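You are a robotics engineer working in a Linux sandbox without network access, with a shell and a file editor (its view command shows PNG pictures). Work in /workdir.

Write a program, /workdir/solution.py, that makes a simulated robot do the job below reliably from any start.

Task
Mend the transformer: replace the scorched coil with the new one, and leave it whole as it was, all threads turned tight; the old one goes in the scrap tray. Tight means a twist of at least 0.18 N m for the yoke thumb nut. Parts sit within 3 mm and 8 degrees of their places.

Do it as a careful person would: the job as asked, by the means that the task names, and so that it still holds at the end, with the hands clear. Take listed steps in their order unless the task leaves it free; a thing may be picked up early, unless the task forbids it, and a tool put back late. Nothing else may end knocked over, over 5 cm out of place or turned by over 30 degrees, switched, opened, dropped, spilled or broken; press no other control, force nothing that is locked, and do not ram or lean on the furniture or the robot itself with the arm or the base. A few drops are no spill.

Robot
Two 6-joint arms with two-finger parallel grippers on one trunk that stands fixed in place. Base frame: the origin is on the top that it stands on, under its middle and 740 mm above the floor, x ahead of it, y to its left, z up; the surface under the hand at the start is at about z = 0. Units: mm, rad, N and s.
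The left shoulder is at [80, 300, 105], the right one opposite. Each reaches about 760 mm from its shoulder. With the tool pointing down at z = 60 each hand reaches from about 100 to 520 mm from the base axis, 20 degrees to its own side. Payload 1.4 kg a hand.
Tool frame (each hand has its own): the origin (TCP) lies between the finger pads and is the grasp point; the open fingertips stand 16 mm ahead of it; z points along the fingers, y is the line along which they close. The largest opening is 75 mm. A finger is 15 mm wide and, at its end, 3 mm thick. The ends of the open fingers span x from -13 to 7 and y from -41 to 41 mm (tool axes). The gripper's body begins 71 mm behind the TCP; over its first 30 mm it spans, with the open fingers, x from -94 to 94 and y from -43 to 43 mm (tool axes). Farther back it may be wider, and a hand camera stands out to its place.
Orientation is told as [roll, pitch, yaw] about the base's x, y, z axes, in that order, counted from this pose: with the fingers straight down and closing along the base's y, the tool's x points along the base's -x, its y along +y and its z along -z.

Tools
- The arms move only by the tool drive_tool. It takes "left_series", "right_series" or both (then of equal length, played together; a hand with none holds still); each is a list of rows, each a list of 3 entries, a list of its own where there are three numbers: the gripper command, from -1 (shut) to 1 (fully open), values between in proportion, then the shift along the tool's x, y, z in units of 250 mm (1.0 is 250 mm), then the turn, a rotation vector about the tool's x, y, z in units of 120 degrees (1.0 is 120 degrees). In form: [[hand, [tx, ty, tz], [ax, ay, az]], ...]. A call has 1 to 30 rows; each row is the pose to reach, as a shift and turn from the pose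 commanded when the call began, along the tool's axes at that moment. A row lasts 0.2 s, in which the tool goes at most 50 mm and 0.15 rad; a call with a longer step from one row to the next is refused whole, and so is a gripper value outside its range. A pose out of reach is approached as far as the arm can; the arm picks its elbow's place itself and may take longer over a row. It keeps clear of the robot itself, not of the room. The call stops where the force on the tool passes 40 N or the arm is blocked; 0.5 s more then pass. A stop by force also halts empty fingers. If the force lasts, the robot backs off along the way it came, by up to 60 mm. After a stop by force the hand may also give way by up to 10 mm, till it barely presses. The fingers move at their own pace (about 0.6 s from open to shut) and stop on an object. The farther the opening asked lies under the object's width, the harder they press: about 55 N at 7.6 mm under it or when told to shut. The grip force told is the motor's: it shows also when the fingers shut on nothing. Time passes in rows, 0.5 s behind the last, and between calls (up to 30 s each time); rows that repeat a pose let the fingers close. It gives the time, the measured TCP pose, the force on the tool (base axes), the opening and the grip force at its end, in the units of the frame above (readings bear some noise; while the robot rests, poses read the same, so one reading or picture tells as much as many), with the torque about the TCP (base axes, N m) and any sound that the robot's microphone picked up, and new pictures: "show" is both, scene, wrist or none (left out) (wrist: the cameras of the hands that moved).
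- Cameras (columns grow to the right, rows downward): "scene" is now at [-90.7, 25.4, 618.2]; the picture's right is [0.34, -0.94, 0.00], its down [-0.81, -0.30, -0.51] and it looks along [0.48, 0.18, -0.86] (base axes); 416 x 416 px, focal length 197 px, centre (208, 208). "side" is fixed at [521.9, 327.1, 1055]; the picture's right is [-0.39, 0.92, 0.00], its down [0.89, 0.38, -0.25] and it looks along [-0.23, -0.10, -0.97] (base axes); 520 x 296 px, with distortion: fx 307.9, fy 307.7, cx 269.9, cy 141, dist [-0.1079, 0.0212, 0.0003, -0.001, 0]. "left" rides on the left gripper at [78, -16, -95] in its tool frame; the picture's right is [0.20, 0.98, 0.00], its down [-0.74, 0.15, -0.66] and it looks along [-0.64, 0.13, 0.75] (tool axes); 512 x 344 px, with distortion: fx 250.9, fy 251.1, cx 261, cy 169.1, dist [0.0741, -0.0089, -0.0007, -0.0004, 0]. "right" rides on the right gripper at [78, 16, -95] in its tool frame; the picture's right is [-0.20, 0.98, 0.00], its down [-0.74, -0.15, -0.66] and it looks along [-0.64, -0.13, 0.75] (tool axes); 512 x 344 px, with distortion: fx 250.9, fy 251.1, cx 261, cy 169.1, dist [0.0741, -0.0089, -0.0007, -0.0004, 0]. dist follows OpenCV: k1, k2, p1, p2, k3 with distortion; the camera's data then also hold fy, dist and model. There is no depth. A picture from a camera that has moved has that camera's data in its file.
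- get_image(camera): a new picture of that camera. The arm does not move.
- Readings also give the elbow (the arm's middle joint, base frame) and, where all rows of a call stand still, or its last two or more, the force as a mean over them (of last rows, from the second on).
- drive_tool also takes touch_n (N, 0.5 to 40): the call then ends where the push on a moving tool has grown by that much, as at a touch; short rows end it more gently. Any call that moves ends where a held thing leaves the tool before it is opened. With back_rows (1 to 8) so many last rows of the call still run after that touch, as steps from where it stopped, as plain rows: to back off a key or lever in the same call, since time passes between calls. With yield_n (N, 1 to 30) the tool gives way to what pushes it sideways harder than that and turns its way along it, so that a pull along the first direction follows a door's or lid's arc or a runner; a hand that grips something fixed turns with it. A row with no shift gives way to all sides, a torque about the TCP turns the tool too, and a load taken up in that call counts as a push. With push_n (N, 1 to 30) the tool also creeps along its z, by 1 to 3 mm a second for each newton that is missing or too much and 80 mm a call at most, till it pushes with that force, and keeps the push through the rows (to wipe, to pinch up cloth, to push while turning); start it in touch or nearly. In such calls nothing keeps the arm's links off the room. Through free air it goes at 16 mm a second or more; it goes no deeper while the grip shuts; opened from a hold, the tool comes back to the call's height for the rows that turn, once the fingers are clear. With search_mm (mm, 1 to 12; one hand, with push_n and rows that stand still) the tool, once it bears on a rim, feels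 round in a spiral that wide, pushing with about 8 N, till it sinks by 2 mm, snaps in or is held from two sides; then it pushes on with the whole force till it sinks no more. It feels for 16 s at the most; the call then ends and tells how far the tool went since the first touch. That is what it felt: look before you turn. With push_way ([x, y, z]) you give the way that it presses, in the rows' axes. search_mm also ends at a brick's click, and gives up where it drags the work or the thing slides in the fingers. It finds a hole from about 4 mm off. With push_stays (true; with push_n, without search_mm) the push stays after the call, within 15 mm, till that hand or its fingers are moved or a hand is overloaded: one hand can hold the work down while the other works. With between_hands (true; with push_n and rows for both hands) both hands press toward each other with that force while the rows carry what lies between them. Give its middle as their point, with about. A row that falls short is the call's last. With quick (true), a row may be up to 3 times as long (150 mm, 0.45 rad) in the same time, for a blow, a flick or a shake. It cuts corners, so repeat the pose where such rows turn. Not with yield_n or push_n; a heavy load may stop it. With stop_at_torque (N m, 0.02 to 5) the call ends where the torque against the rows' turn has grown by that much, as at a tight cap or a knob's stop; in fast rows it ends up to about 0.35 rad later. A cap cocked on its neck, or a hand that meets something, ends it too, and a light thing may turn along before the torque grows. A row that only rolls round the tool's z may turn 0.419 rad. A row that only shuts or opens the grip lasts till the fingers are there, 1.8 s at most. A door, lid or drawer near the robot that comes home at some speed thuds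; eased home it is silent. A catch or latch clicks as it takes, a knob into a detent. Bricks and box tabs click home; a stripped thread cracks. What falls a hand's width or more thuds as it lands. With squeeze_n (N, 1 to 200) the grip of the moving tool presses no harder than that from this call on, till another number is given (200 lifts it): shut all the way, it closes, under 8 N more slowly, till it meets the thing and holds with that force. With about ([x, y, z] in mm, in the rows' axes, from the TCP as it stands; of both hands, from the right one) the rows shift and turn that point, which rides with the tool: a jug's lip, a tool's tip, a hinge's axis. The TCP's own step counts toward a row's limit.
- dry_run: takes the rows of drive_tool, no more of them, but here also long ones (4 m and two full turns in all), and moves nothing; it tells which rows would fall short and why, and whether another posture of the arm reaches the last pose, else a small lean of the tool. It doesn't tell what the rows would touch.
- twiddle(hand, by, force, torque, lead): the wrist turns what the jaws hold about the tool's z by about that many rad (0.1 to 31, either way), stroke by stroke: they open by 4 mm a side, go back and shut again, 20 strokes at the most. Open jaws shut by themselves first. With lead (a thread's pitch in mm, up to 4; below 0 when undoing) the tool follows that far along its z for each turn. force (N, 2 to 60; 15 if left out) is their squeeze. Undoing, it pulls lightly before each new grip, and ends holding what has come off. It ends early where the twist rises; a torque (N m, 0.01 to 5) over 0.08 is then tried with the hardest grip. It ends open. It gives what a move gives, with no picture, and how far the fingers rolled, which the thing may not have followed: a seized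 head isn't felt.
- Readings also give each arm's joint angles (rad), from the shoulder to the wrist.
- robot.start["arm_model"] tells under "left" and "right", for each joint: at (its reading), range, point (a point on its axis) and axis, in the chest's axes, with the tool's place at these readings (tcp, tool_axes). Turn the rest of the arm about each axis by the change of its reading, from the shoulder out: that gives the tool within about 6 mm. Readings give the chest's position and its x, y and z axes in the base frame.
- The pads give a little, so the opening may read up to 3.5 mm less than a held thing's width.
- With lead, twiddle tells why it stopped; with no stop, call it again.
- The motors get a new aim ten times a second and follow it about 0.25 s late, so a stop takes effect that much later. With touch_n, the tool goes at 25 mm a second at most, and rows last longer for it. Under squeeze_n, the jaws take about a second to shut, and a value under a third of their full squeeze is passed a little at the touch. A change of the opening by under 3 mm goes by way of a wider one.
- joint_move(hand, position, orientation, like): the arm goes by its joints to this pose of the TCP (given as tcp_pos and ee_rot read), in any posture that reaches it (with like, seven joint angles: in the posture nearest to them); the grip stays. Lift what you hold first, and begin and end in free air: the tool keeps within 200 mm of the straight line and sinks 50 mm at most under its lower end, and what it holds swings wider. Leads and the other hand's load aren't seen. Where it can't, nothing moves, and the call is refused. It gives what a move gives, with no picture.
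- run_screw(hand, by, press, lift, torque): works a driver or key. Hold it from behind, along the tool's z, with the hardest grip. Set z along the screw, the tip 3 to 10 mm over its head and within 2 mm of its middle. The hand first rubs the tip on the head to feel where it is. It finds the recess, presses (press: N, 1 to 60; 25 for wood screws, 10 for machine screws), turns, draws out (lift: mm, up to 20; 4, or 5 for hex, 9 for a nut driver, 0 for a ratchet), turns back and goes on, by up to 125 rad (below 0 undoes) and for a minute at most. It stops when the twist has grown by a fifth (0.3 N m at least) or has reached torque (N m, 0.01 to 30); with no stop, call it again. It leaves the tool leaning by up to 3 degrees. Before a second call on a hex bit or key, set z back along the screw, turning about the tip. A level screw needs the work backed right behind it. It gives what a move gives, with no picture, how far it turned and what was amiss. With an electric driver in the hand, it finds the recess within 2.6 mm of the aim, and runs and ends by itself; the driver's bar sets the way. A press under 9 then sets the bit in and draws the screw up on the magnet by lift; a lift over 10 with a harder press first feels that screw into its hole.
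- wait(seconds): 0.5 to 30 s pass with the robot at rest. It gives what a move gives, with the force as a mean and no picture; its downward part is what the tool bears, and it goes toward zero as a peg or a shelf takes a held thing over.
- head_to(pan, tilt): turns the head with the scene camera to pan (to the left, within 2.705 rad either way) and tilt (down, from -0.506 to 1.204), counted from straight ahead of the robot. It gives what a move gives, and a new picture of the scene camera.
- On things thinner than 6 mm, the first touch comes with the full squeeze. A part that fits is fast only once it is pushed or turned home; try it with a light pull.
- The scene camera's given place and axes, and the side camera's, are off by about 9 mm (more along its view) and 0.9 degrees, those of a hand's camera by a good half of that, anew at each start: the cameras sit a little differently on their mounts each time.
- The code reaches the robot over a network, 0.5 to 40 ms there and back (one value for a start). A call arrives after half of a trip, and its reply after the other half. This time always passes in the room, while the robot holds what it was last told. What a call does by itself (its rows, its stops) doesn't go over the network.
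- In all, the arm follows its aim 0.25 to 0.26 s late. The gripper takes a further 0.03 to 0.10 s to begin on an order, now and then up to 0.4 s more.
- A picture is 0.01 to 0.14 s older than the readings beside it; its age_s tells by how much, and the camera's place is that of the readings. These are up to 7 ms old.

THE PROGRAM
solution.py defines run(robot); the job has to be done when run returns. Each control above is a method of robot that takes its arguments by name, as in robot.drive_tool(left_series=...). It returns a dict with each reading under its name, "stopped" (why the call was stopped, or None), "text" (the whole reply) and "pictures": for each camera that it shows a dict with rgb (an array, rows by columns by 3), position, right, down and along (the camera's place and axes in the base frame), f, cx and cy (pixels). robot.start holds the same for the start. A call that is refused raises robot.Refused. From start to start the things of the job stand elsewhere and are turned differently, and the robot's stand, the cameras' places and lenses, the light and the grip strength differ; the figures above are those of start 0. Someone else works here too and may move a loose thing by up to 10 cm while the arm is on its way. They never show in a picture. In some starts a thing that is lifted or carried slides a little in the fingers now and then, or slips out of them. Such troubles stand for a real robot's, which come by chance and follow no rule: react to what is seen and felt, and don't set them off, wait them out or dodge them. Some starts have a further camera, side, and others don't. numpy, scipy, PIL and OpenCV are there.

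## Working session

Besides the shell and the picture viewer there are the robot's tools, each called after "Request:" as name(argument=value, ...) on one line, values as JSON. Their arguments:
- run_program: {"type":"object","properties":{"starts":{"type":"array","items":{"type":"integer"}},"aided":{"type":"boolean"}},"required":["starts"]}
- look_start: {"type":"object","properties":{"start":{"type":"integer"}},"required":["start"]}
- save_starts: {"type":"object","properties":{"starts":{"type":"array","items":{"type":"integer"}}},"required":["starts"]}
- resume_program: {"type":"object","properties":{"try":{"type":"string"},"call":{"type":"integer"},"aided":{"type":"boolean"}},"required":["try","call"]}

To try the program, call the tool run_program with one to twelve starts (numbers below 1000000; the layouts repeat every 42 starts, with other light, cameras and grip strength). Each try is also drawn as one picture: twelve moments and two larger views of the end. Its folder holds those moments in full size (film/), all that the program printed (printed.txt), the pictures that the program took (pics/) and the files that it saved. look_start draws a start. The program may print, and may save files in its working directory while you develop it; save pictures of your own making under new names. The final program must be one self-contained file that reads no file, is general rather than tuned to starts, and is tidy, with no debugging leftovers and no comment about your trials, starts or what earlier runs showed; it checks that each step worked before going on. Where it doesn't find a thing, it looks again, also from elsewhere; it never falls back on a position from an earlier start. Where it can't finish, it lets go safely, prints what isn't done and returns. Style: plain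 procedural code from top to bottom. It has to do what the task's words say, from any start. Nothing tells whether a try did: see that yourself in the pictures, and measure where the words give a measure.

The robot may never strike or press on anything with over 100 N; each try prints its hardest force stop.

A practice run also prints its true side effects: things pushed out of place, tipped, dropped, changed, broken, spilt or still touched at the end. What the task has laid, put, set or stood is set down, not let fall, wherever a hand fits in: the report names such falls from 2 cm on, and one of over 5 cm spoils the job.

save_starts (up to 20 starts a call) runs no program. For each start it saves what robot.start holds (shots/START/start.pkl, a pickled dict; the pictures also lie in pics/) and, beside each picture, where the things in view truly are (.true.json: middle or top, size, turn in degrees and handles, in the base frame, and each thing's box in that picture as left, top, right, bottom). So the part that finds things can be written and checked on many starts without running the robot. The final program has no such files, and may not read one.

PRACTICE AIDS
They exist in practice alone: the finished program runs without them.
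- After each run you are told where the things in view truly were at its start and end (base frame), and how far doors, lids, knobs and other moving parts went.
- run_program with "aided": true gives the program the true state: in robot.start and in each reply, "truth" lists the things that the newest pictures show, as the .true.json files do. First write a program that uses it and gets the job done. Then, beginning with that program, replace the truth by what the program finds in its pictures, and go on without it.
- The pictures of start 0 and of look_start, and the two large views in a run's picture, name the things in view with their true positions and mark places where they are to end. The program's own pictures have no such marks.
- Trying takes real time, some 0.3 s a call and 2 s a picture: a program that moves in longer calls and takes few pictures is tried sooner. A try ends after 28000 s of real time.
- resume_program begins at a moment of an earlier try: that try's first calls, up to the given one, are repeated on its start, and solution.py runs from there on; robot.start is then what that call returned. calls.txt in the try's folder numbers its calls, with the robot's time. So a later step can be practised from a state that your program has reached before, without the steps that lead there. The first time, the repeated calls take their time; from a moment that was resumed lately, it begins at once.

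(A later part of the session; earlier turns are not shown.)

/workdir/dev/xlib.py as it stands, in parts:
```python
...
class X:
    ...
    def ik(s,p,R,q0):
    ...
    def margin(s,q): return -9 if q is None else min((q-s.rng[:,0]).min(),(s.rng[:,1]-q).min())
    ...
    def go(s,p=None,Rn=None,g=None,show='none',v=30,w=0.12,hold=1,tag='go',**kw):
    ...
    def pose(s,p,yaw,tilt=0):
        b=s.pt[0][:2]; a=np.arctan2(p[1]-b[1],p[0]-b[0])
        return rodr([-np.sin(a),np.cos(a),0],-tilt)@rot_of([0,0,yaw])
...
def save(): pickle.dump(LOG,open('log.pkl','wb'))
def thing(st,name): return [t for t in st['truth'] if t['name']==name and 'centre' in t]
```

```bash
cd /workdir
cat > dev/e3.py <<'E'
def run(robot):
    st=robot.start
    tt=thing(st,'transformer core')[0]; c=np.array(tt['centre'])
    h='left' if c[1]>0 else 'right'
    a=X(robot,h); b=np.r_[a.pt[0][:2],0]
    def cyl(r,az,z): return b+[r*np.cos(az),r*np.sin(az),z]
    a0=a.az(a.P)
    p=cyl(min(300,np.linalg.norm((a.P-b)[:2])),a0,200);a.go(p,a.pose(p,a0,0.25))
    p=cyl(220,a0,185);a.go(p,a.pose(p,a0,0.1))
    for g in (1,0.4,-0.3,-1): a.go(g=g,hold=3,show='wrist',tag='fing')
    a.go(g=1)
    az=a.az(c); rc=np.linalg.norm((c-b)[:2])
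    rng=np.random.default_rng(int(c[0]))
    n=0
    for yaw in (0,0.5,1.0,1.5,1.8,0.9,0.2,-0.5,-1.0,-1.5,-1.8,-1.0,-0.3,0.3):
        for k in range(200):
            d=rng.uniform(10,80)
            p=c-d*np.array([np.cos(az+yaw),np.sin(az+yaw),0])+rng.normal(0,15,3);p[2]=rng.uniform(160,185)
            R=a.pose(p,az+yaw,rng.uniform(0,0.05+k*0.002))
            q=a.ik(p,R,a.q); r=np.linalg.norm((p-b)[:2])
            if a.margin(q)>0.1 and 140<r<370:
                if a.go(p,R,show='wrist',hold=2,tag='view') is not None: break
    save()
E
cat dev/xlib.py dev/e3.py > solution.py
```

```text
(no output)
```

Request:
run_program(starts=[1,2,3,7,10,17], aided=true)

```text
start 1: the program ran to its end; ended at 38 s after 21 calls; force stops 0; side effects: none; picture: runs/007_start1/film.png
truly, at the start (base frame, mm): transformer core middle [245.0, 205.0, 57.0], turned -112.0 degrees; red transformer coil middle [260.0, 241.0, 55.0], turned -112.0 degrees; new coil middle [395.0, 154.0, 22.0], turned 66.0 degrees; core yoke middle [245.0, 205.0, 91.0], turned -112.0 degrees; yoke thumb nut middle [278.0, 286.0, 111.0], turned -112.0 degrees; yoke thumb nut middle [211.0, 123.0, 111.0], turned -112.0 degrees; scorched coil middle [230.0, 169.0, 55.0], turned -112.0 degrees; scrap tray top [602.0, 325.0, 4.0], turned -171.0 degrees; marker pen middle [191.0, -417.0, 9.0], turned -155.0 degrees; leaflet middle [438.0, -123.0, 133.0], turned -124.0 degrees; scrap tray middle [602.0, 325.0, 20.0], turned -171.0 degrees
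truly, at the end (base frame, mm): transformer core middle [245.0, 205.0, 57.0], turned -112.0 degrees; red transformer coil middle [260.0, 241.0, 55.0], turned -112.0 degrees; new coil middle [395.0, 154.0, 22.0], turned 66.0 degrees; core yoke middle [245.0, 205.0, 91.0], turned -112.0 degrees; yoke thumb nut middle [278.0, 286.0, 111.0], turned -112.0 degrees; yoke thumb nut middle [211.0, 123.0, 111.0], turned -112.0 degrees; scorched coil middle [230.0, 169.0, 55.0], turned -112.0 degrees; scrap tray top [602.0, 325.0, 4.0], turned -171.0 degrees; marker pen middle [191.0, -417.0, 9.0], turned -155.0 degrees; leaflet middle [438.0, -123.0, 133.0], turned -124.0 degrees; scrap tray middle [602.0, 325.0, 20.0], turned -171.0 degrees
3, 0.01] gap 74.6 0.0 []
8 view t 11.4 p [237.4 216.4 160.9] rot [0.0, -0.077, -0.464] dp [2.  0.8 0.4] dq(mrad) [-10.   8.  -9.   3.  -2.   2.] F [2.6, 0.0, 1.9] T [0.02, 0.02, 0.01] gap 74.6 0.1 []
9 view t 13.3 p [220.4 218.5 162. ] rot [-0.051, -0.103, 0.017] dp [ 1.2 -0.6  1. ] dq(mrad) [ 5.  3. -4. -3.  3. -5.] F [0.8, -1.4, 1.9] T [0.02, 0.02, 0.0] gap 74.6 0.1 []
10 view t 15.3 p [164.4 140.3 162.4] rot [-0.128, -0.005, 0.529] dp [1.4 0.2 0.4] dq(mrad) [-7.  0. -2. -1. -2. -4.] F [2.1, -0.1, 1.4] T [0.0, -0.02, -0.06] gap 74.6 0.1 []
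11 view t 17.3 p [226.2 158.9 167.7] rot [-0.108, 0.016, 1.014] dp [-2.  -0.1 -2.2] dq(mrad) [ 5. -7. 14. -8. -1. -7.] F [-2.2, 0.3, -1.8] T [-0.01, 0.02, -0.01] gap 74.6 0.1 []
12 view t 18.9 p [216.2 153.1 164.8] rot [-0.096, 0.052, 1.323] dp [2.5 0.5 0.9] dq(mrad) [ -9.  -0.  -1.  -8.  -1. -10.] F [1.0, 0.3, 1.0] T [0.02, -0.03, -0.03] gap 74.6 0.0 []
13 view t 21.4 p [249.8 174.9 162.8] rot [-0.061, -0.035, 0.428] dp [-2.3  0.2 -0.5] dq(mrad) [ 2. -5.  7.  2. -3.  2.] F [-3.2, 1.0, -3.0] T [-0.01, 0.04, -0.02] gap 74.6 0.1 []
14 view t 23.6 p [236.4 197.7 174.7] rot [-0.035, -0.12, -0.264] dp [ 3.1 -1.5  0.1] dq(mrad) [-4.  7. -6. -7. -3.  6.] F [2.4, -0.3, 2.0] T [-0.04, -0.04, 0.04] gap 74.6 0.0 []
15 view t 25.8 p [233.7 220.4 174.1] rot [0.07, -0.12, -0.969] dp [ 1.7 -0.8  0.9] dq(mrad) [-3.  7. -9. -0. -1.  6.] F [1.5, -0.8, 2.5] T [0.0, -0.01, 0.03] gap 74.6 0.1 []
16 view t 27.8 p [247.3 207.6 164.9] rot [0.068, -0.045, -1.468] dp [-1.2  1.4 -0.8] dq(mrad) [-3. -5.  8. -2. -2.  4.] F [0.1, 0.6, -1.3] T [0.02, 0.03, -0.01] gap 74.6 0.1 []
17 view t 29.7 p [284.1 243.9 173.1] rot [0.108, 0.017, -1.971] dp [ 1.5 -2.2 -0.6] dq(mrad) [ 7.  6. -1. -5. -0.  8.] F [1.9, -1.5, 1.6] T [-0.02, 0.02, 0.04] gap 74.6 0.0 []
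18 view t 31.3 p [287.3 223.  165. ] rot [0.078, 0.028, -2.264] dp [0.7 1.5 2.7] dq(mrad) [-8. -3. -8.  4. -1. -0.] F [0.3, 1.3, 1.3] T [-0.01, 0.02, 0.02] gap 74.6 0.0 []
19 view t 33.7 p [232.8 205.4 161.6] rot [0.061, -0.04, -1.478] dp [ 1.7 -0.3 -1.2] dq(mrad) [-2.  4.  1. -8. -0. -7.] F [1.5, 0.5, 0.2] T [-0.04, -0.01, -0.03] gap 74.6 0.1 []
20 view t 35.8 p [251.9 223.8 163.9] rot [0.025, -0.05, -0.784] dp [-0.5  0.8 -0.7] dq(mrad) [ 3. -6.  9. -5.  3. -7.] F [-2.8, 0.6, -1.7] T [0.05, -0.05, -0.02] gap 74.6 0.0 []
21 view t 38.0 p [244.2 199.9 163.8] rot [-0.019, -0.065, -0.185] dp [ 1.4  0.3 -0.5] dq(mrad) [  1.  10.  -6.   4.   3. -10.] F [1.5, -0.7, 1.2] T [0.05, 0.01, -0.04] gap 74.6 0.0 []

start 2: the program ran to its end; ended at 39 s after 21 calls; force stops 0; side effects: none; picture: runs/007_start2/film.png
truly, at the start (base frame, mm): transformer core middle [212.0, 146.0, 57.0], turned 174.0 degrees; red transformer coil middle [250.0, 142.0, 55.0], turned 174.0 degrees; new coil middle [432.0, 81.0, 22.0], turned 108.0 degrees; core yoke middle [212.0, 146.0, 91.0], turned 174.0 degrees; yoke thumb nut middle [299.0, 137.0, 111.0], turned 174.0 degrees; yoke thumb nut middle [124.0, 156.0, 111.0], turned 174.0 degrees; scorched coil middle [173.0, 151.0, 55.0], turned 174.0 degrees; scrap tray top [467.0, 410.0, 4.0], turned -126.0 degrees; scrap tray middle [467.0, 410.0, 20.0], turned -126.0 degrees; marker pen middle [191.0, -417.0, 9.0], turned -155.0 degrees; leaflet middle [519.0, -63.0, 133.0], turned -138.0 degrees
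truly, at the end (base frame, mm): transformer core middle [212.0, 146.0, 57.0], turned 174.0 degrees; red transformer coil middle [250.0, 142.0, 55.0], turned 174.0 degrees; new coil middle [432.0, 81.0, 22.0], turned 108.0 degrees; core yoke middle [212.0, 146.0, 91.0], turned 174.0 degrees; yoke thumb nut middle [299.0, 137.0, 111.0], turned 174.0 degrees; yoke thumb nut middle [124.0, 156.0, 111.0], turned 174.0 degrees; scorched coil middle [173.0, 151.0, 55.0], turned 174.0 degrees; scrap tray top [467.0, 410.0, 4.0], turned -126.0 degrees; marker pen middle [191.0, -417.0, 9.0], turned -155.0 degrees; leaflet middle [519.0, -63.0, 133.0], turned -138.0 degrees; scrap tray middle [467.0, 410.0, 20.0], turned -126.0 degrees
6 p [212.5 181.5 173.9] rot [0.007, -0.126, -0.784] dp [ 0.7 -1.  -0.2] dq(mrad) [ -7.   7.  -5.   2. -10.   3.] F [1.2, -0.8, 1.8] T [-0.01, 0.04, 0.04] gap 75.0 0.2 []
9 view t 14.6 p [207.7 169.4 165.5] rot [-0.029, -0.072, -0.298] dp [ 1.3 -0.4  2.7] dq(mrad) [ 1. -4. -8.  0.  1. -6.] F [-0.2, 0.3, 2.3] T [-0.03, -0.01, -0.03] gap 75.0 0.1 []
10 view t 16.6 p [213.4 142.5 165.1] rot [-0.047, -0.034, 0.203] dp [-0.6  1.1 -1.2] dq(mrad) [-1. -2.  8. -2.  3. -5.] F [-1.5, 1.5, -1.1] T [0.02, -0.02, -0.01] gap 75.0 0.1 []
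11 view t 18.5 p [163.9 102.8 161.2] rot [-0.074, 0.018, 0.702] dp [ 1.7 -0.6  1.1] dq(mrad) [ -5.  12. -13.   6.  -1. -10.] F [1.5, -0.9, 1.7] T [0.06, 0.02, -0.03] gap 75.0 0.0 []
12 view t 20.1 p [185.3  68.7 159.5] rot [-0.047, 0.028, 1.005] dp [-1.5  1.8 -0.6] dq(mrad) [-1. -4.  3.  4. -1. -2.] F [-1.4, 2.2, -2.6] T [-0.02, -0.02, -0.03] gap 75.0 0.0 []
13 view t 22.7 p [157.8 107.7 162.1] rot [-0.054, -0.019, 0.117] dp [ 1.3 -1.2  0.5] dq(mrad) [-4.  4. -6.  0. -1.  3.] F [1.9, -1.4, 1.1] T [-0.04, 0.0, 0.07] gap 75.0 0.2 []
14 view t 24.8 p [179.7 137.2 161.1] rot [-0.023, -0.049, -0.586] dp [-3.2  1.3 -1.1] dq(mrad) [ 2. -6. 12.  2. -5.  6.] F [-3.6, 1.4, -1.8] T [0.01, 0.05, 0.06] gap 75.0 0.1 []
15 view t 27.0 p [228.8 161.  166.3] rot [0.054, -0.077, -1.29] dp [-1.   0.9 -3.3] dq(mrad) [-2.  9.  7.  2. -2.  3.] F [0.3, -0.3, -0.9] T [-0.01, 0.05, 0.02] gap 75.0 0.0 []
16 view t 29.0 p [242.6 161.9 167. ] rot [0.077, -0.038, -1.782] dp [ 1.9 -1.6  0.7] dq(mrad) [-3.  9. -9. -2. -2.  9.] F [0.6, -1.5, 2.4] T [-0.02, 0.02, 0.04] gap 75.0 0.0 []
17 view t 30.9 p [230.3 130.7 165. ] rot [0.054, -0.003, -2.282] dp [ 0.4  1.5 -0.3] dq(mrad) [-4. -4.  4. -2.  0.  5.] F [0.4, 0.8, -0.6] T [-0.03, -0.02, 0.01] gap 75.0 0.1 []
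18 view t 32.5 p [276.7 157.3 170.1] rot [0.061, 0.032, -2.587] dp [-0.7 -1.2 -1.9] dq(mrad) [ 7.  6.  2. -1.  1. 10.] F [-0.7, -0.4, -1.9] T [-0.01, -0.04, 0.05] gap 75.0 0.0 []
19 view t 34.9 p [234.6 218.6 166.4] rot [0.11, -0.026, -1.801] dp [ 1.8 -2.5  1. ] dq(mrad) [  1.   8. -10.  -1.  -5.  -5.] F [1.4, -0.3, 1.0] T [-0.03, -0.01, -0.01] gap 75.0 0.0 []
20 view t 37.1 p [197.7 179.9 159.9] rot [0.023, -0.054, -1.091] dp [ 0.7  2.1 -0.5] dq(mrad) [-9. -6.  5. -3.  1. -7.] F [-0.9, 2.7, -1.8] T [0.01, -0.04, -0.02] gap 75.0 0.2 []
21 view t 39.3 p [166.4 163.5 166.1] rot [-0.049, -0.108, -0.492] dp [ 2.4 -0.1 -0.3] dq(mrad) [ -7.   9.  -6.  -1.   1. -10.] F [1.9, 0.8, 0.0] T [0.02, 0.01, -0.04] gap 75.0 0.0 []

start 3: the program ran to its end; ended at 39 s after 21 calls; force stops 0; side effects: none; picture: runs/007_start3/film.png
truly, at the start (base frame, mm): transformer core middle [226.0, 134.0, 57.0], turned -124.0 degrees; red transformer coil middle [248.0, 167.0, 55.0], turned -124.0 degrees; new coil middle [205.0, -59.0, 22.0], turned 130.0 degrees; core yoke middle [226.0, 134.0, 91.0], turned -124.0 degrees; yoke thumb nut middle [275.0, 207.0, 111.0], turned -124.0 degrees; yoke thumb nut middle [177.0, 61.0, 111.0], turned -124.0 degrees; scorched coil middle [204.0, 102.0, 55.0], turned -124.0 degrees; scrap tray top [458.0, 215.0, 4.0], turned -138.0 degrees; scrap tray middle [458.0, 215.0, 20.0], turned -138.0 degrees; leaflet middle [465.0, -81.0, 133.0], turned -145.0 degrees
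truly, at the end (base frame, mm): transformer core middle [226.0, 134.0, 57.0], turned -124.0 degrees; red transformer coil middle [248.0, 167.0, 55.0], turned -124.0 degrees; new coil middle [205.0, -59.0, 22.0], turned 130.0 degrees; core yoke middle [226.0, 134.0, 91.0], turned -124.0 degrees; yoke thumb nut middle [275.0, 207.0, 111.0], turned -124.0 degrees; yoke thumb nut middle [177.0, 61.0, 111.0], turned -124.0 degrees; scorched coil middle [204.0, 102.0, 55.0], turned -124.0 degrees; scrap tray top [458.0, 215.0, 4.0], turned -138.0 degrees; scrap tray middle [458.0, 215.0, 20.0], turned -138.0 degrees; leaflet middle [465.0, -81.0, 133.0], turned -145.0 degrees
 74.6 0.0 []
8 view t 12.3 p [208.4 158.5 165.3] rot [0.0, -0.056, -0.783] dp [-0.7 -0.1  0.6] dq(mrad) [ 1. -0. -3.  2. -2.  3.] F [-0.5, 0.5, 0.6] T [-0.01, -0.01, 0.0] gap 74.6 0.1 []
9 view t 14.3 p [205.8 113.  165.9] rot [-0.032, -0.049, -0.283] dp [-0.7  2.4 -0.3] dq(mrad) [-2. -6.  6.  1.  4. -1.] F [-0.8, 3.1, -1.7] T [0.0, 0.0, -0.06] gap 74.6 0.1 []
10 view t 16.2 p [244.3 137.1 162.9] rot [-0.046, -0.036, 0.206] dp [ 0.7 -0.8  0.2] dq(mrad) [ 5.  5. -7.  1.  4. -5.] F [1.5, -1.4, 1.2] T [0.02, 0.0, -0.05] gap 74.6 0.1 []
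11 view t 18.2 p [214.3 120.6 167.1] rot [-0.08, -0.004, 0.709] dp [ 3.4 -1.  -0.2] dq(mrad) [ -3.  10.  -7.  -5.   3. -10.] F [2.1, -0.2, 1.9] T [-0.01, -0.04, -0.04] gap 74.6 0.2 []
12 view t 19.8 p [199.7  90.3 163.1] rot [-0.059, 0.024, 1.011] dp [ 0.  -0.3  2.3] dq(mrad) [ 1. -2. -8.  3.  1. -3.] F [0.2, 0.3, 0.2] T [-0.03, 0.02, -0.02] gap 74.6 0.1 []
13 view t 22.3 p [188.1 112.3 159.6] rot [-0.033, -0.016, 0.122] dp [ 0.   1.5 -0.8] dq(mrad) [-6. -2.  6. -1. -1.  3.] F [-0.3, 1.4, -0.5] T [-0.03, -0.01, 0.03] gap 74.6 0.0 []
14 view t 24.5 p [175.7 131.6 161. ] rot [-0.023, -0.058, -0.574] dp [ 0.8 -0.8  0.5] dq(mrad) [-2.  6. -7.  2.  1.  9.] F [1.8, -0.9, 1.1] T [0.0, 0.02, 0.03] gap 74.6 0.0 []
15 view t 26.7 p [233.1 168.8 162.8] rot [0.042, -0.063, -1.283] dp [-1.9  0.  -0.9] dq(mrad) [ 2.  1.  2.  2. -6.  4.] F [-1.2, 0.1, -1.2] T [0.02, 0.01, 0.0] gap 74.6 0.2 []
16 view t 28.6 p [237.9 144.5 161.9] rot [0.037, -0.023, -1.777] dp [-1.   1.1 -1. ] dq(mrad) [-3. -9. 10. -8. -2.  7.] F [-0.5, 2.1, -1.9] T [0.0, 0.0, 0.01] gap 74.6 0.1 []
17 view t 30.6 p [261.4 184.5 162. ] rot [0.079, 0.016, -2.285] dp [-0.  -1.9  0. ] dq(mrad) [ 6.  4. -3. -0. -0.  7.] F [0.9, -1.0, 1.3] T [0.0, 0.01, 0.03] gap 74.6 0.2 []
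18 view t 32.1 p [271.2 153.9 163.7] rot [0.045, 0.023, -2.573] dp [-0.4  2.4 -0.5] dq(mrad) [ -1. -10.  12.  -7.   4.  10.] F [-1.2, 2.3, -1.5] T [0.01, -0.05, 0.0] gap 74.6 0.0 []
19 view t 34.5 p [233.3 148.8 163.7] rot [0.042, -0.023, -1.787] dp [-1.1  2.4 -1.6] dq(mrad) [-2. -2.  9.  2.  0. -3.] F [0.7, 1.5, -1.7] T [0.0, 0.03, -0.04] gap 74.6 0.0 []
20 view t 36.6 p [212.3 139.3 160.9] rot [0.025, -0.084, -1.094] dp [ 0.3 -1.7  0. ] dq(mrad) [  5.  13. -10.   6.   1.  -3.] F [0.6, -1.6, 1.1] T [-0.04, 0.01, -0.01] gap 74.6 0.2 []
21 view t 38.8 p [195.1 163.4 160.6] rot [-0.016, -0.072, -0.494] dp [ 1.5 -1.7  0.3] dq(mrad) [ 8.  9. -9. -1.  7. -2.] F [0.7, -1.6, 1.2] T [0.01, -0.04, -0.07] gap 74.6 0.1 []

start 7: the program ran to its end; ended at 39 s after 21 calls; force stops 0; side effects: none; picture: runs/007_start7/film.png
truly, at the start (base frame, mm): transformer core middle [294.0, 94.0, 57.0], turned -171.0 degrees; red transformer coil middle [333.0, 100.0, 55.0], turned -171.0 degrees; new coil middle [319.0, -160.0, 22.0], turned -77.0 degrees; core yoke middle [294.0, 94.0, 91.0], turned -171.0 degrees; yoke thumb nut middle [381.0, 108.0, 111.0], turned -171.0 degrees; yoke thumb nut middle [208.0, 80.0, 111.0], turned -171.0 degrees; scorched coil middle [256.0, 88.0, 55.0], turned -171.0 degrees; scrap tray top [540.0, 347.0, 4.0], turned -106.0 degrees; scrap tray middle [540.0, 347.0, 20.0], turned -106.0 degrees; marker pen middle [191.0, -417.0, 9.0], turned -155.0 degrees; leaflet middle [554.0, -8.0, 133.0], turned -126.0 degrees
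truly, at the end (base frame, mm): transformer core middle [294.0, 94.0, 57.0], turned -171.0 degrees; red transformer coil middle [333.0, 100.0, 55.0], turned -171.0 degrees; new coil middle [319.0, -160.0, 22.0], turned -77.0 degrees; core yoke middle [294.0, 94.0, 91.0], turned -171.0 degrees; yoke thumb nut middle [381.0, 108.0, 111.0], turned -171.0 degrees; yoke thumb nut middle [208.0, 80.0, 111.0], turned -171.0 degrees; scorched coil middle [256.0, 88.0, 55.0], turned -171.0 degrees; scrap tray top [540.0, 347.0, 4.0], turned -106.0 degrees; marker pen middle [191.0, -417.0, 9.0], turned -155.0 degrees; leaflet middle [554.0, -8.0, 133.0], turned -126.0 degrees; scrap tray middle [540.0, 347.0, 20.0], turned -106.0 degrees

8 view t 12.3 p [264.8 139.9 168.4] rot [0.003, -0.064, -0.717] dp [-2.5  1.8  0.1] dq(mrad) [-0. -9. 10.  2. -0.  3.] F [-0.9, 1.8, -1.2] T [0.02, 0.01, 0.01] gap 74.5 0.0 []
9 view t 14.2 p [271.7  87.6 162.1] rot [-0.033, -0.056, -0.225] dp [-1.5  0.5  0.6] dq(mrad) [ 2. -4.  4.  1.  1. -3.] F [-2.2, 2.5, -1.9] T [-0.01, 0.03, 0.01] gap 74.5 0.0 []
10 view t 16.2 p [242.4  81.6 162.2] rot [-0.04, -0.017, 0.277] dp [ 0.3  0.3 -1.4] dq(mrad) [-1. 10. -3.  4.  1. -3.] F [1.9, -1.5, 0.0] T [0.04, -0.03, -0.03] gap 74.5 0.0 []
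11 view t 18.1 p [260.9  68.2 166. ] rot [-0.058, 0.005, 0.77] dp [-0.6  0.4 -2.9] dq(mrad) [ 0.  5.  6. -4. -1. -9.] F [0.5, -1.1, 1.0] T [0.01, 0.01, -0.03] gap 74.5 0.1 []
12 view t 19.6 p [264.4  40.8 165.1] rot [-0.044, 0.021, 1.074] dp [0.1 2.5 0.2] dq(mrad) [ -8.  -1.   1.   4.  -2. -13.] F [0.1, 2.2, -1.7] T [0.01, -0.01, 0.0] gap 74.5 0.1 []
13 view t 22.2 p [245.4  92.8 166.3] rot [-0.051, -0.03, 0.182] dp [ 0.8 -0.9 -1.8] dq(mrad) [-1.  9. -1. -2. -1.  3.] F [2.2, -2.9, 2.5] T [0.0, 0.02, -0.01] gap 74.5 0.1 []
14 view t 24.4 p [200.4 136.1 166.9] rot [-0.031, -0.086, -0.513] dp [-0.2  1.  -1.6] dq(mrad) [-3. -0.  7. -3.  1.  4.] F [1.6, -1.5, 1.2] T [-0.01, -0.01, 0.06] gap 74.5 0.1 []
15 view t 26.5 p [293.  128.  164.8] rot [0.035, -0.063, -1.224] dp [-1.5 -0.3  0.9] dq(mrad) [ 0. -5.  4. -3. -7.  2.] F [-2.6, 1.3, -1.3] T [-0.03, -0.03, 0.02] gap 74.5 0.0 []
16 view t 28.4 p [278.3 194.9 162. ] rot [0.043, -0.017, -1.724] dp [-2.1 -2.4 -0.2] dq(mrad) [ 8.  3. -3.  5. -6.  6.] F [1.3, -1.5, 1.5] T [0.01, 0.03, 0.07] gap 74.5 0.0 []
17 view t 30.4 p [323.9 114.6 160.9] rot [0.063, 0.002, -2.217] dp [-0.6  0.5 -0.4] dq(mrad) [-1. -5.  8. -5.  1.  5.] F [-2.8, 2.7, -2.8] T [0.02, -0.05, 0.03] gap 74.5 0.1 []
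18 view t 31.9 p [317.6 101.5 158.9] rot [0.04, 0.012, -2.515] dp [ 2.3 -2.2 -2.8] dq(mrad) [ -1.  18. -10.  -3.   0.   7.] F [2.6, -2.7, 1.3] T [0.04, -0.01, 0.04] gap 74.5 0.2 []
19 view t 34.3 p [303.  155.  160.3] rot [0.049, -0.018, -1.731] dp [ 2.1 -1.3 -1.2] dq(mrad) [ -0.  17. -12.   5.   1.  -9.] F [-0.1, -0.4, 0.0] T [0.0, -0.03, 0.01] gap 74.5 0.1 []
20 view t 36.4 p [278.5  95.4 161.3] rot [0.026, -0.092, -1.023] dp [-1.7  2.6  1.1] dq(mrad) [ -2. -10.   9.   3.  -0.  -0.] F [-1.5, 2.8, -2.2] T [0.01, -0.01, -0.02] gap 74.5 0.1 []
21 view t 38.6 p [234.4 113.4 162.5] rot [-0.016, -0.046, -0.429] dp [-1.  -1.4  0. ] dq(mrad) [ 8.  4. -4.  3.  3.  0.] F [-0.2, 0.9, -0.9] T [0.03, -0.01, -0.07] gap 74.5 0.0 []

start 10: the program ran to its end; ended at 38 s after 21 calls; force stops 0; side effects: none; picture: runs/007_start10/film.png
truly, at the start (base frame, mm): transformer core middle [343.0, 202.0, 57.0], turned -168.0 degrees; red transformer coil middle [381.0, 210.0, 55.0], turned -168.0 degrees; new coil middle [153.0, 22.0, 22.0], turned -43.0 degrees; core yoke middle [343.0, 202.0, 91.0], turned -168.0 degrees; yoke thumb nut middle [429.0, 221.0, 111.0], turned -168.0 degrees; yoke thumb nut middle [257.0, 183.0, 111.0], turned -168.0 degrees; scorched coil middle [305.0, 194.0, 55.0], turned -168.0 degrees; scrap tray top [488.0, 384.0, 4.0], turned -134.0 degrees; scrap tray middle [488.0, 384.0, 20.0], turned -134.0 degrees; marker pen middle [191.0, -417.0, 9.0], turned -155.0 degrees; leaflet middle [484.0, -53.0, 133.0], turned -136.0 degrees
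truly, at the end (base frame, mm): transformer core middle [343.0, 202.0, 57.0], turned -168.0 degrees; red transformer coil middle [381.0, 210.0, 55.0], turned -168.0 degrees; new coil middle [153.0, 22.0, 22.0], turned -43.0 degrees; core yoke middle [343.0, 202.0, 91.0], turned -168.0 degrees; yoke thumb nut middle [429.0, 221.0, 111.0], turned -168.0 degrees; yoke thumb nut middle [257.0, 183.0, 111.0], turned -168.0 degrees; scorched coil middle [305.0, 194.0, 55.0], turned -168.0 degrees; scrap tray top [488.0, 384.0, 4.0], turned -134.0 degrees; marker pen middle [191.0, -417.0, 9.0], turned -155.0 degrees; leaflet middle [484.0, -53.0, 133.0], turned -136.0 degrees; scrap tray middle [488.0, 384.0, 20.0], turned -134.0 degrees
gap 74.9 0.2 []
8 view t 11.4 p [312.2 222.5 163.3] rot [0.0, -0.067, -0.33] dp [-2.1  0.  -0.1] dq(mrad) [-1. -6.  7. -0. -2.  4.] F [-1.8, 0.5, -1.0] T [0.02, -0.01, 0.03] gap 74.9 0.2 []
9 view t 13.3 p [313.1 209.2 163.1] rot [-0.026, -0.049, 0.159] dp [ 0.3 -0.2  0.2] dq(mrad) [ 2.  3. -2.  0.  0. -8.] F [-0.8, -0.3, 0.4] T [0.01, -0.01, -0.01] gap 74.9 0.1 []
10 view t 15.3 p [323.4 219.7 163.8] rot [-0.044, -0.033, 0.658] dp [ 2.  -0.7 -1. ] dq(mrad) [ 4. 12. -8. -0.  2. -7.] F [1.1, -0.8, 0.8] T [0.0, 0.0, 0.01] gap 74.9 0.1 []
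11 view t 17.2 p [306.6 141.  162.8] rot [-0.067, 0.014, 1.168] dp [ 1.2  0.1 -1.7] dq(mrad) [-2. 10. -2. -0. -2. -2.] F [2.5, -0.4, 1.8] T [-0.03, -0.01, -0.02] gap 74.9 0.0 []
12 view t 18.8 p [338.2 156.7 161.5] rot [-0.04, 0.019, 1.461] dp [-1.7 -0.9  0.3] dq(mrad) [ 2. -7.  8. -5. -5. -4.] F [-2.0, 0.3, -1.9] T [-0.02, -0.02, -0.03] gap 74.9 0.0 []
13 view t 21.3 p [292.6 175.  161.2] rot [-0.025, -0.011, 0.574] dp [ 3.1 -1.5  0.2] dq(mrad) [ -2.  13. -12.   1.  -1.   6.] F [3.4, -0.3, 1.3] T [-0.04, 0.01, 0.01] gap 74.9 0.0 []
14 view t 23.4 p [297.3 195.1 163.7] rot [-0.019, -0.054, -0.122] dp [-1.1  1.8 -0.2] dq(mrad) [-6. -1.  2.  6. -2.  3.] F [-2.5, 0.8, -0.9] T [-0.01, 0.01, 0.02] gap 74.9 0.1 []
15 view t 25.6 p [313.2 204.1 161.3] rot [0.021, -0.056, -0.825] dp [-0.6  1.   1. ] dq(mrad) [-6. -3. -1.  4. -6.  3.] F [-1.3, 0.5, -0.8] T [-0.02, 0.0, 0.0] gap 74.9 0.0 []
16 view t 27.5 p [315.8 201.5 163. ] rot [0.044, -0.035, -1.321] dp [ 3.4 -1.1 -0.8] dq(mrad) [ -4.  13. -11.  -5.  -3.   9.] F [2.7, -1.0, 1.3] T [-0.04, 0.02, 0.02] gap 74.9 0.1 []
17 view t 29.4 p [368.  271.6 162. ] rot [0.045, 0.011, -1.836] dp [-2.6 -0.2 -0.2] dq(mrad) [ 3. -5.  8.  3.  2.  0.] F [-3.6, 0.3, -1.9] T [0.08, 0.01, 0.01] gap 74.9 0.0 []
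18 view t 30.9 p [345.2 227.4 160.2] rot [0.042, 0.01, -2.126] dp [ 1.5  1.2 -0.3] dq(mrad) [-8.  9. -9.  3. -2. -0.] F [3.4, 0.1, 0.3] T [0.02, -0.01, -0.03] gap 74.9 0.1 []
19 view t 33.3 p [326.3 215.3 166.8] rot [0.044, -0.03, -1.339] dp [-0.7  0.9  0.6] dq(mrad) [-2. -5.  3.  3. -4. -6.] F [-2.7, 1.6, -2.0] T [-0.02, 0.0, -0.02] gap 74.9 0.0 []
20 view t 35.4 p [277.5 210.9 169.5] rot [0.017, -0.064, -0.642] dp [ 1.2 -0.6  0.2] dq(mrad) [ 1.  9. -8.  5.  0. -8.] F [2.1, -1.3, 1.4] T [-0.02, 0.0, -0.01] gap 74.9 0.1 []
21 view t 37.6 p [257.8 185.9 160.6] rot [-0.016, -0.031, -0.035] dp [ 1.8  1.2 -0.1] dq(mrad) [-5. 10. -9.  4.  2. -7.] F [1.7, 0.2, 1.3] T [0.02, 0.0, -0.01] gap 74.9 0.0 []

start 17: the program ran to its end; ended at 38 s after 21 calls; force stops 0; side effects: none; picture: runs/007_start17/film.png
truly, at the start (base frame, mm): transformer core middle [248.0, -223.0, 57.0], turned -96.0 degrees; red transformer coil middle [252.0, -184.0, 55.0], turned -96.0 degrees; new coil middle [230.0, -449.0, 22.0], turned 77.0 degrees; core yoke middle [248.0, -223.0, 91.0], turned -96.0 degrees; yoke thumb nut middle [257.0, -136.0, 111.0], turned -96.0 degrees; yoke thumb nut middle [239.0, -311.0, 111.0], turned -96.0 degrees; scorched coil middle [244.0, -262.0, 55.0], turned -96.0 degrees; scrap tray top [219.0, 147.0, 4.0], turned -93.0 degrees; leaflet middle [506.0, -296.0, 133.0], turned -93.0 degrees; scrap tray middle [219.0, 147.0, 20.0], turned -93.0 degrees; marker pen middle [530.0, -660.0, 9.0], turned -110.0 degrees
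truly, at the end (base frame, mm): transformer core middle [248.0, -223.0, 57.0], turned -96.0 degrees; red transformer coil middle [252.0, -184.0, 55.0], turned -96.0 degrees; new coil middle [230.0, -449.0, 22.0], turned 77.0 degrees; core yoke middle [248.0, -223.0, 91.0], turned -96.0 degrees; yoke thumb nut middle [257.0, -136.0, 111.0], turned -96.0 degrees; yoke thumb nut middle [239.0, -311.0, 111.0], turned -96.0 degrees; scorched coil middle [244.0, -262.0, 55.0], turned -96.0 degrees; scrap tray top [219.0, 147.0, 4.0], turned -93.0 degrees; scrap tray middle [219.0, 147.0, 20.0], turned -93.0 degrees; leaflet middle [506.0, -296.0, 133.0], turned -93.0 degrees
 [ 211.9 -202.6  159.9] rot [0.011, -0.061, 0.391] dp [ 0.4  1.2 -1. ] dq(mrad) [ 6.  5. -0. -3.  0.  2.] F [1.8, 0.9, 1.3] T [0.0, 0.01, 0.0] gap 75.0 0.1 []
9 view t 13.7 p [ 222.4 -270.1  160.8] rot [-0.066, -0.082, 0.889] dp [-0.8  2.2 -0.6] dq(mrad) [ 8.  3.  0.  0. -5. 10.] F [1.5, 1.7, 1.3] T [0.02, 0.03, -0.02] gap 75.0 0.1 []
10 view t 15.6 p [ 265.5 -226.6  174.3] rot [-0.101, -0.064, 1.381] dp [-0.8 -1.4 -1.5] dq(mrad) [-7. -3.  8. -3. -4.  3.] F [-1.3, -1.8, -3.0] T [-0.02, -0.02, -0.01] gap 75.0 0.1 []
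11 view t 17.6 p [ 257.3 -225.5  162.7] rot [-0.071, -0.004, 1.883] dp [1.9 0.7 0.3] dq(mrad) [-3.  6. -7. -3. -1.  2.] F [1.5, 0.9, 0.6] T [0.02, -0.05, -0.02] gap 75.0 0.1 []
12 view t 19.1 p [ 285.8 -270.5  163.4] rot [-0.066, 0.035, 2.182] dp [-0.8  0.1 -0.6] dq(mrad) [ 4. -3.  3. -1.  2.  9.] F [1.5, 1.5, 0.6] T [-0.02, -0.02, -0.01] gap 75.0 0.0 []
13 view t 21.7 p [ 224.3 -260.   161.7] rot [-0.103, -0.063, 1.297] dp [-0.1  0.3  1.3] dq(mrad) [-0. -0. -6.  6. -4. -7.] F [1.9, 0.6, 1.2] T [-0.01, 0.01, 0.03] gap 75.0 0.1 []
14 view t 23.9 p [ 204.4 -246.9  161.9] rot [-0.04, -0.145, 0.596] dp [-1.2 -0.6 -0.3] dq(mrad) [ 5.  2.  0.  5.  5. -2.] F [-0.2, 1.0, -0.1] T [-0.06, 0.0, -0.01] gap 75.0 0.2 []
15 view t 26.1 p [ 221.7 -244.7  158.2] rot [0.026, -0.075, -0.108] dp [-1.3 -0.4 -1.8] dq(mrad) [ 9. -5. 11. -5. 10.  2.] F [-1.8, -0.5, -2.4] T [-0.02, -0.03, 0.01] gap 75.0 0.0 []
16 view t 28.0 p [ 218.5 -186.4  163.7] rot [0.082, -0.03, -0.609] dp [-0.8 -0.4 -0.7] dq(mrad) [ 2.  4.  2.  3.  2. -2.] F [-0.5, -1.0, -1.2] T [-0.01, -0.02, -0.03] gap 75.0 0.0 []
17 view t 30.0 p [ 243.5 -178.7  164.6] rot [0.075, 0.008, -1.105] dp [-2.  -0.3 -0.7] dq(mrad) [ 2. -4.  5.  1. -1. -4.] F [-1.4, -0.4, -3.0] T [-0.02, 0.0, 0.06] gap 75.0 0.0 []
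18 view t 31.5 p [ 240.5 -179.7  164.7] rot [0.093, 0.038, -1.407] dp [ 0.9 -1.1  0.3] dq(mrad) [-2.  5. -4.  3.  4. -6.] F [1.2, -0.2, 0.8] T [-0.05, -0.02, 0.06] gap 75.0 0.0 []
19 view t 33.9 p [ 221.2 -195.8  161.3] rot [0.07, -0.025, -0.623] dp [-0.2 -0.4 -0.9] dq(mrad) [-4. -1.  5. -1. -3.  6.] F [-0.1, -1.0, -1.3] T [0.04, 0.0, -0.02] gap 75.0 0.1 []
20 view t 36.1 p [ 232.9 -196.4  161.6] rot [0.043, -0.082, 0.08] dp [-2.5 -2.2 -1.3] dq(mrad) [-5. -8. 13.  2. -3. -0.] F [-1.3, -1.5, -2.3] T [-0.04, 0.03, -0.06] gap 75.0 0.0 []
21 view t 38.2 p [ 224.4 -218.7  161. ] rot [-0.016, -0.08, 0.677] dp [1.8 1.4 0.2] dq(mrad) [-3.  6. -7. -4. -4.  9.] F [2.3, 1.5, 1.0] T [0.05, -0.04, -0.01] gap 75.0 0.0 []
```

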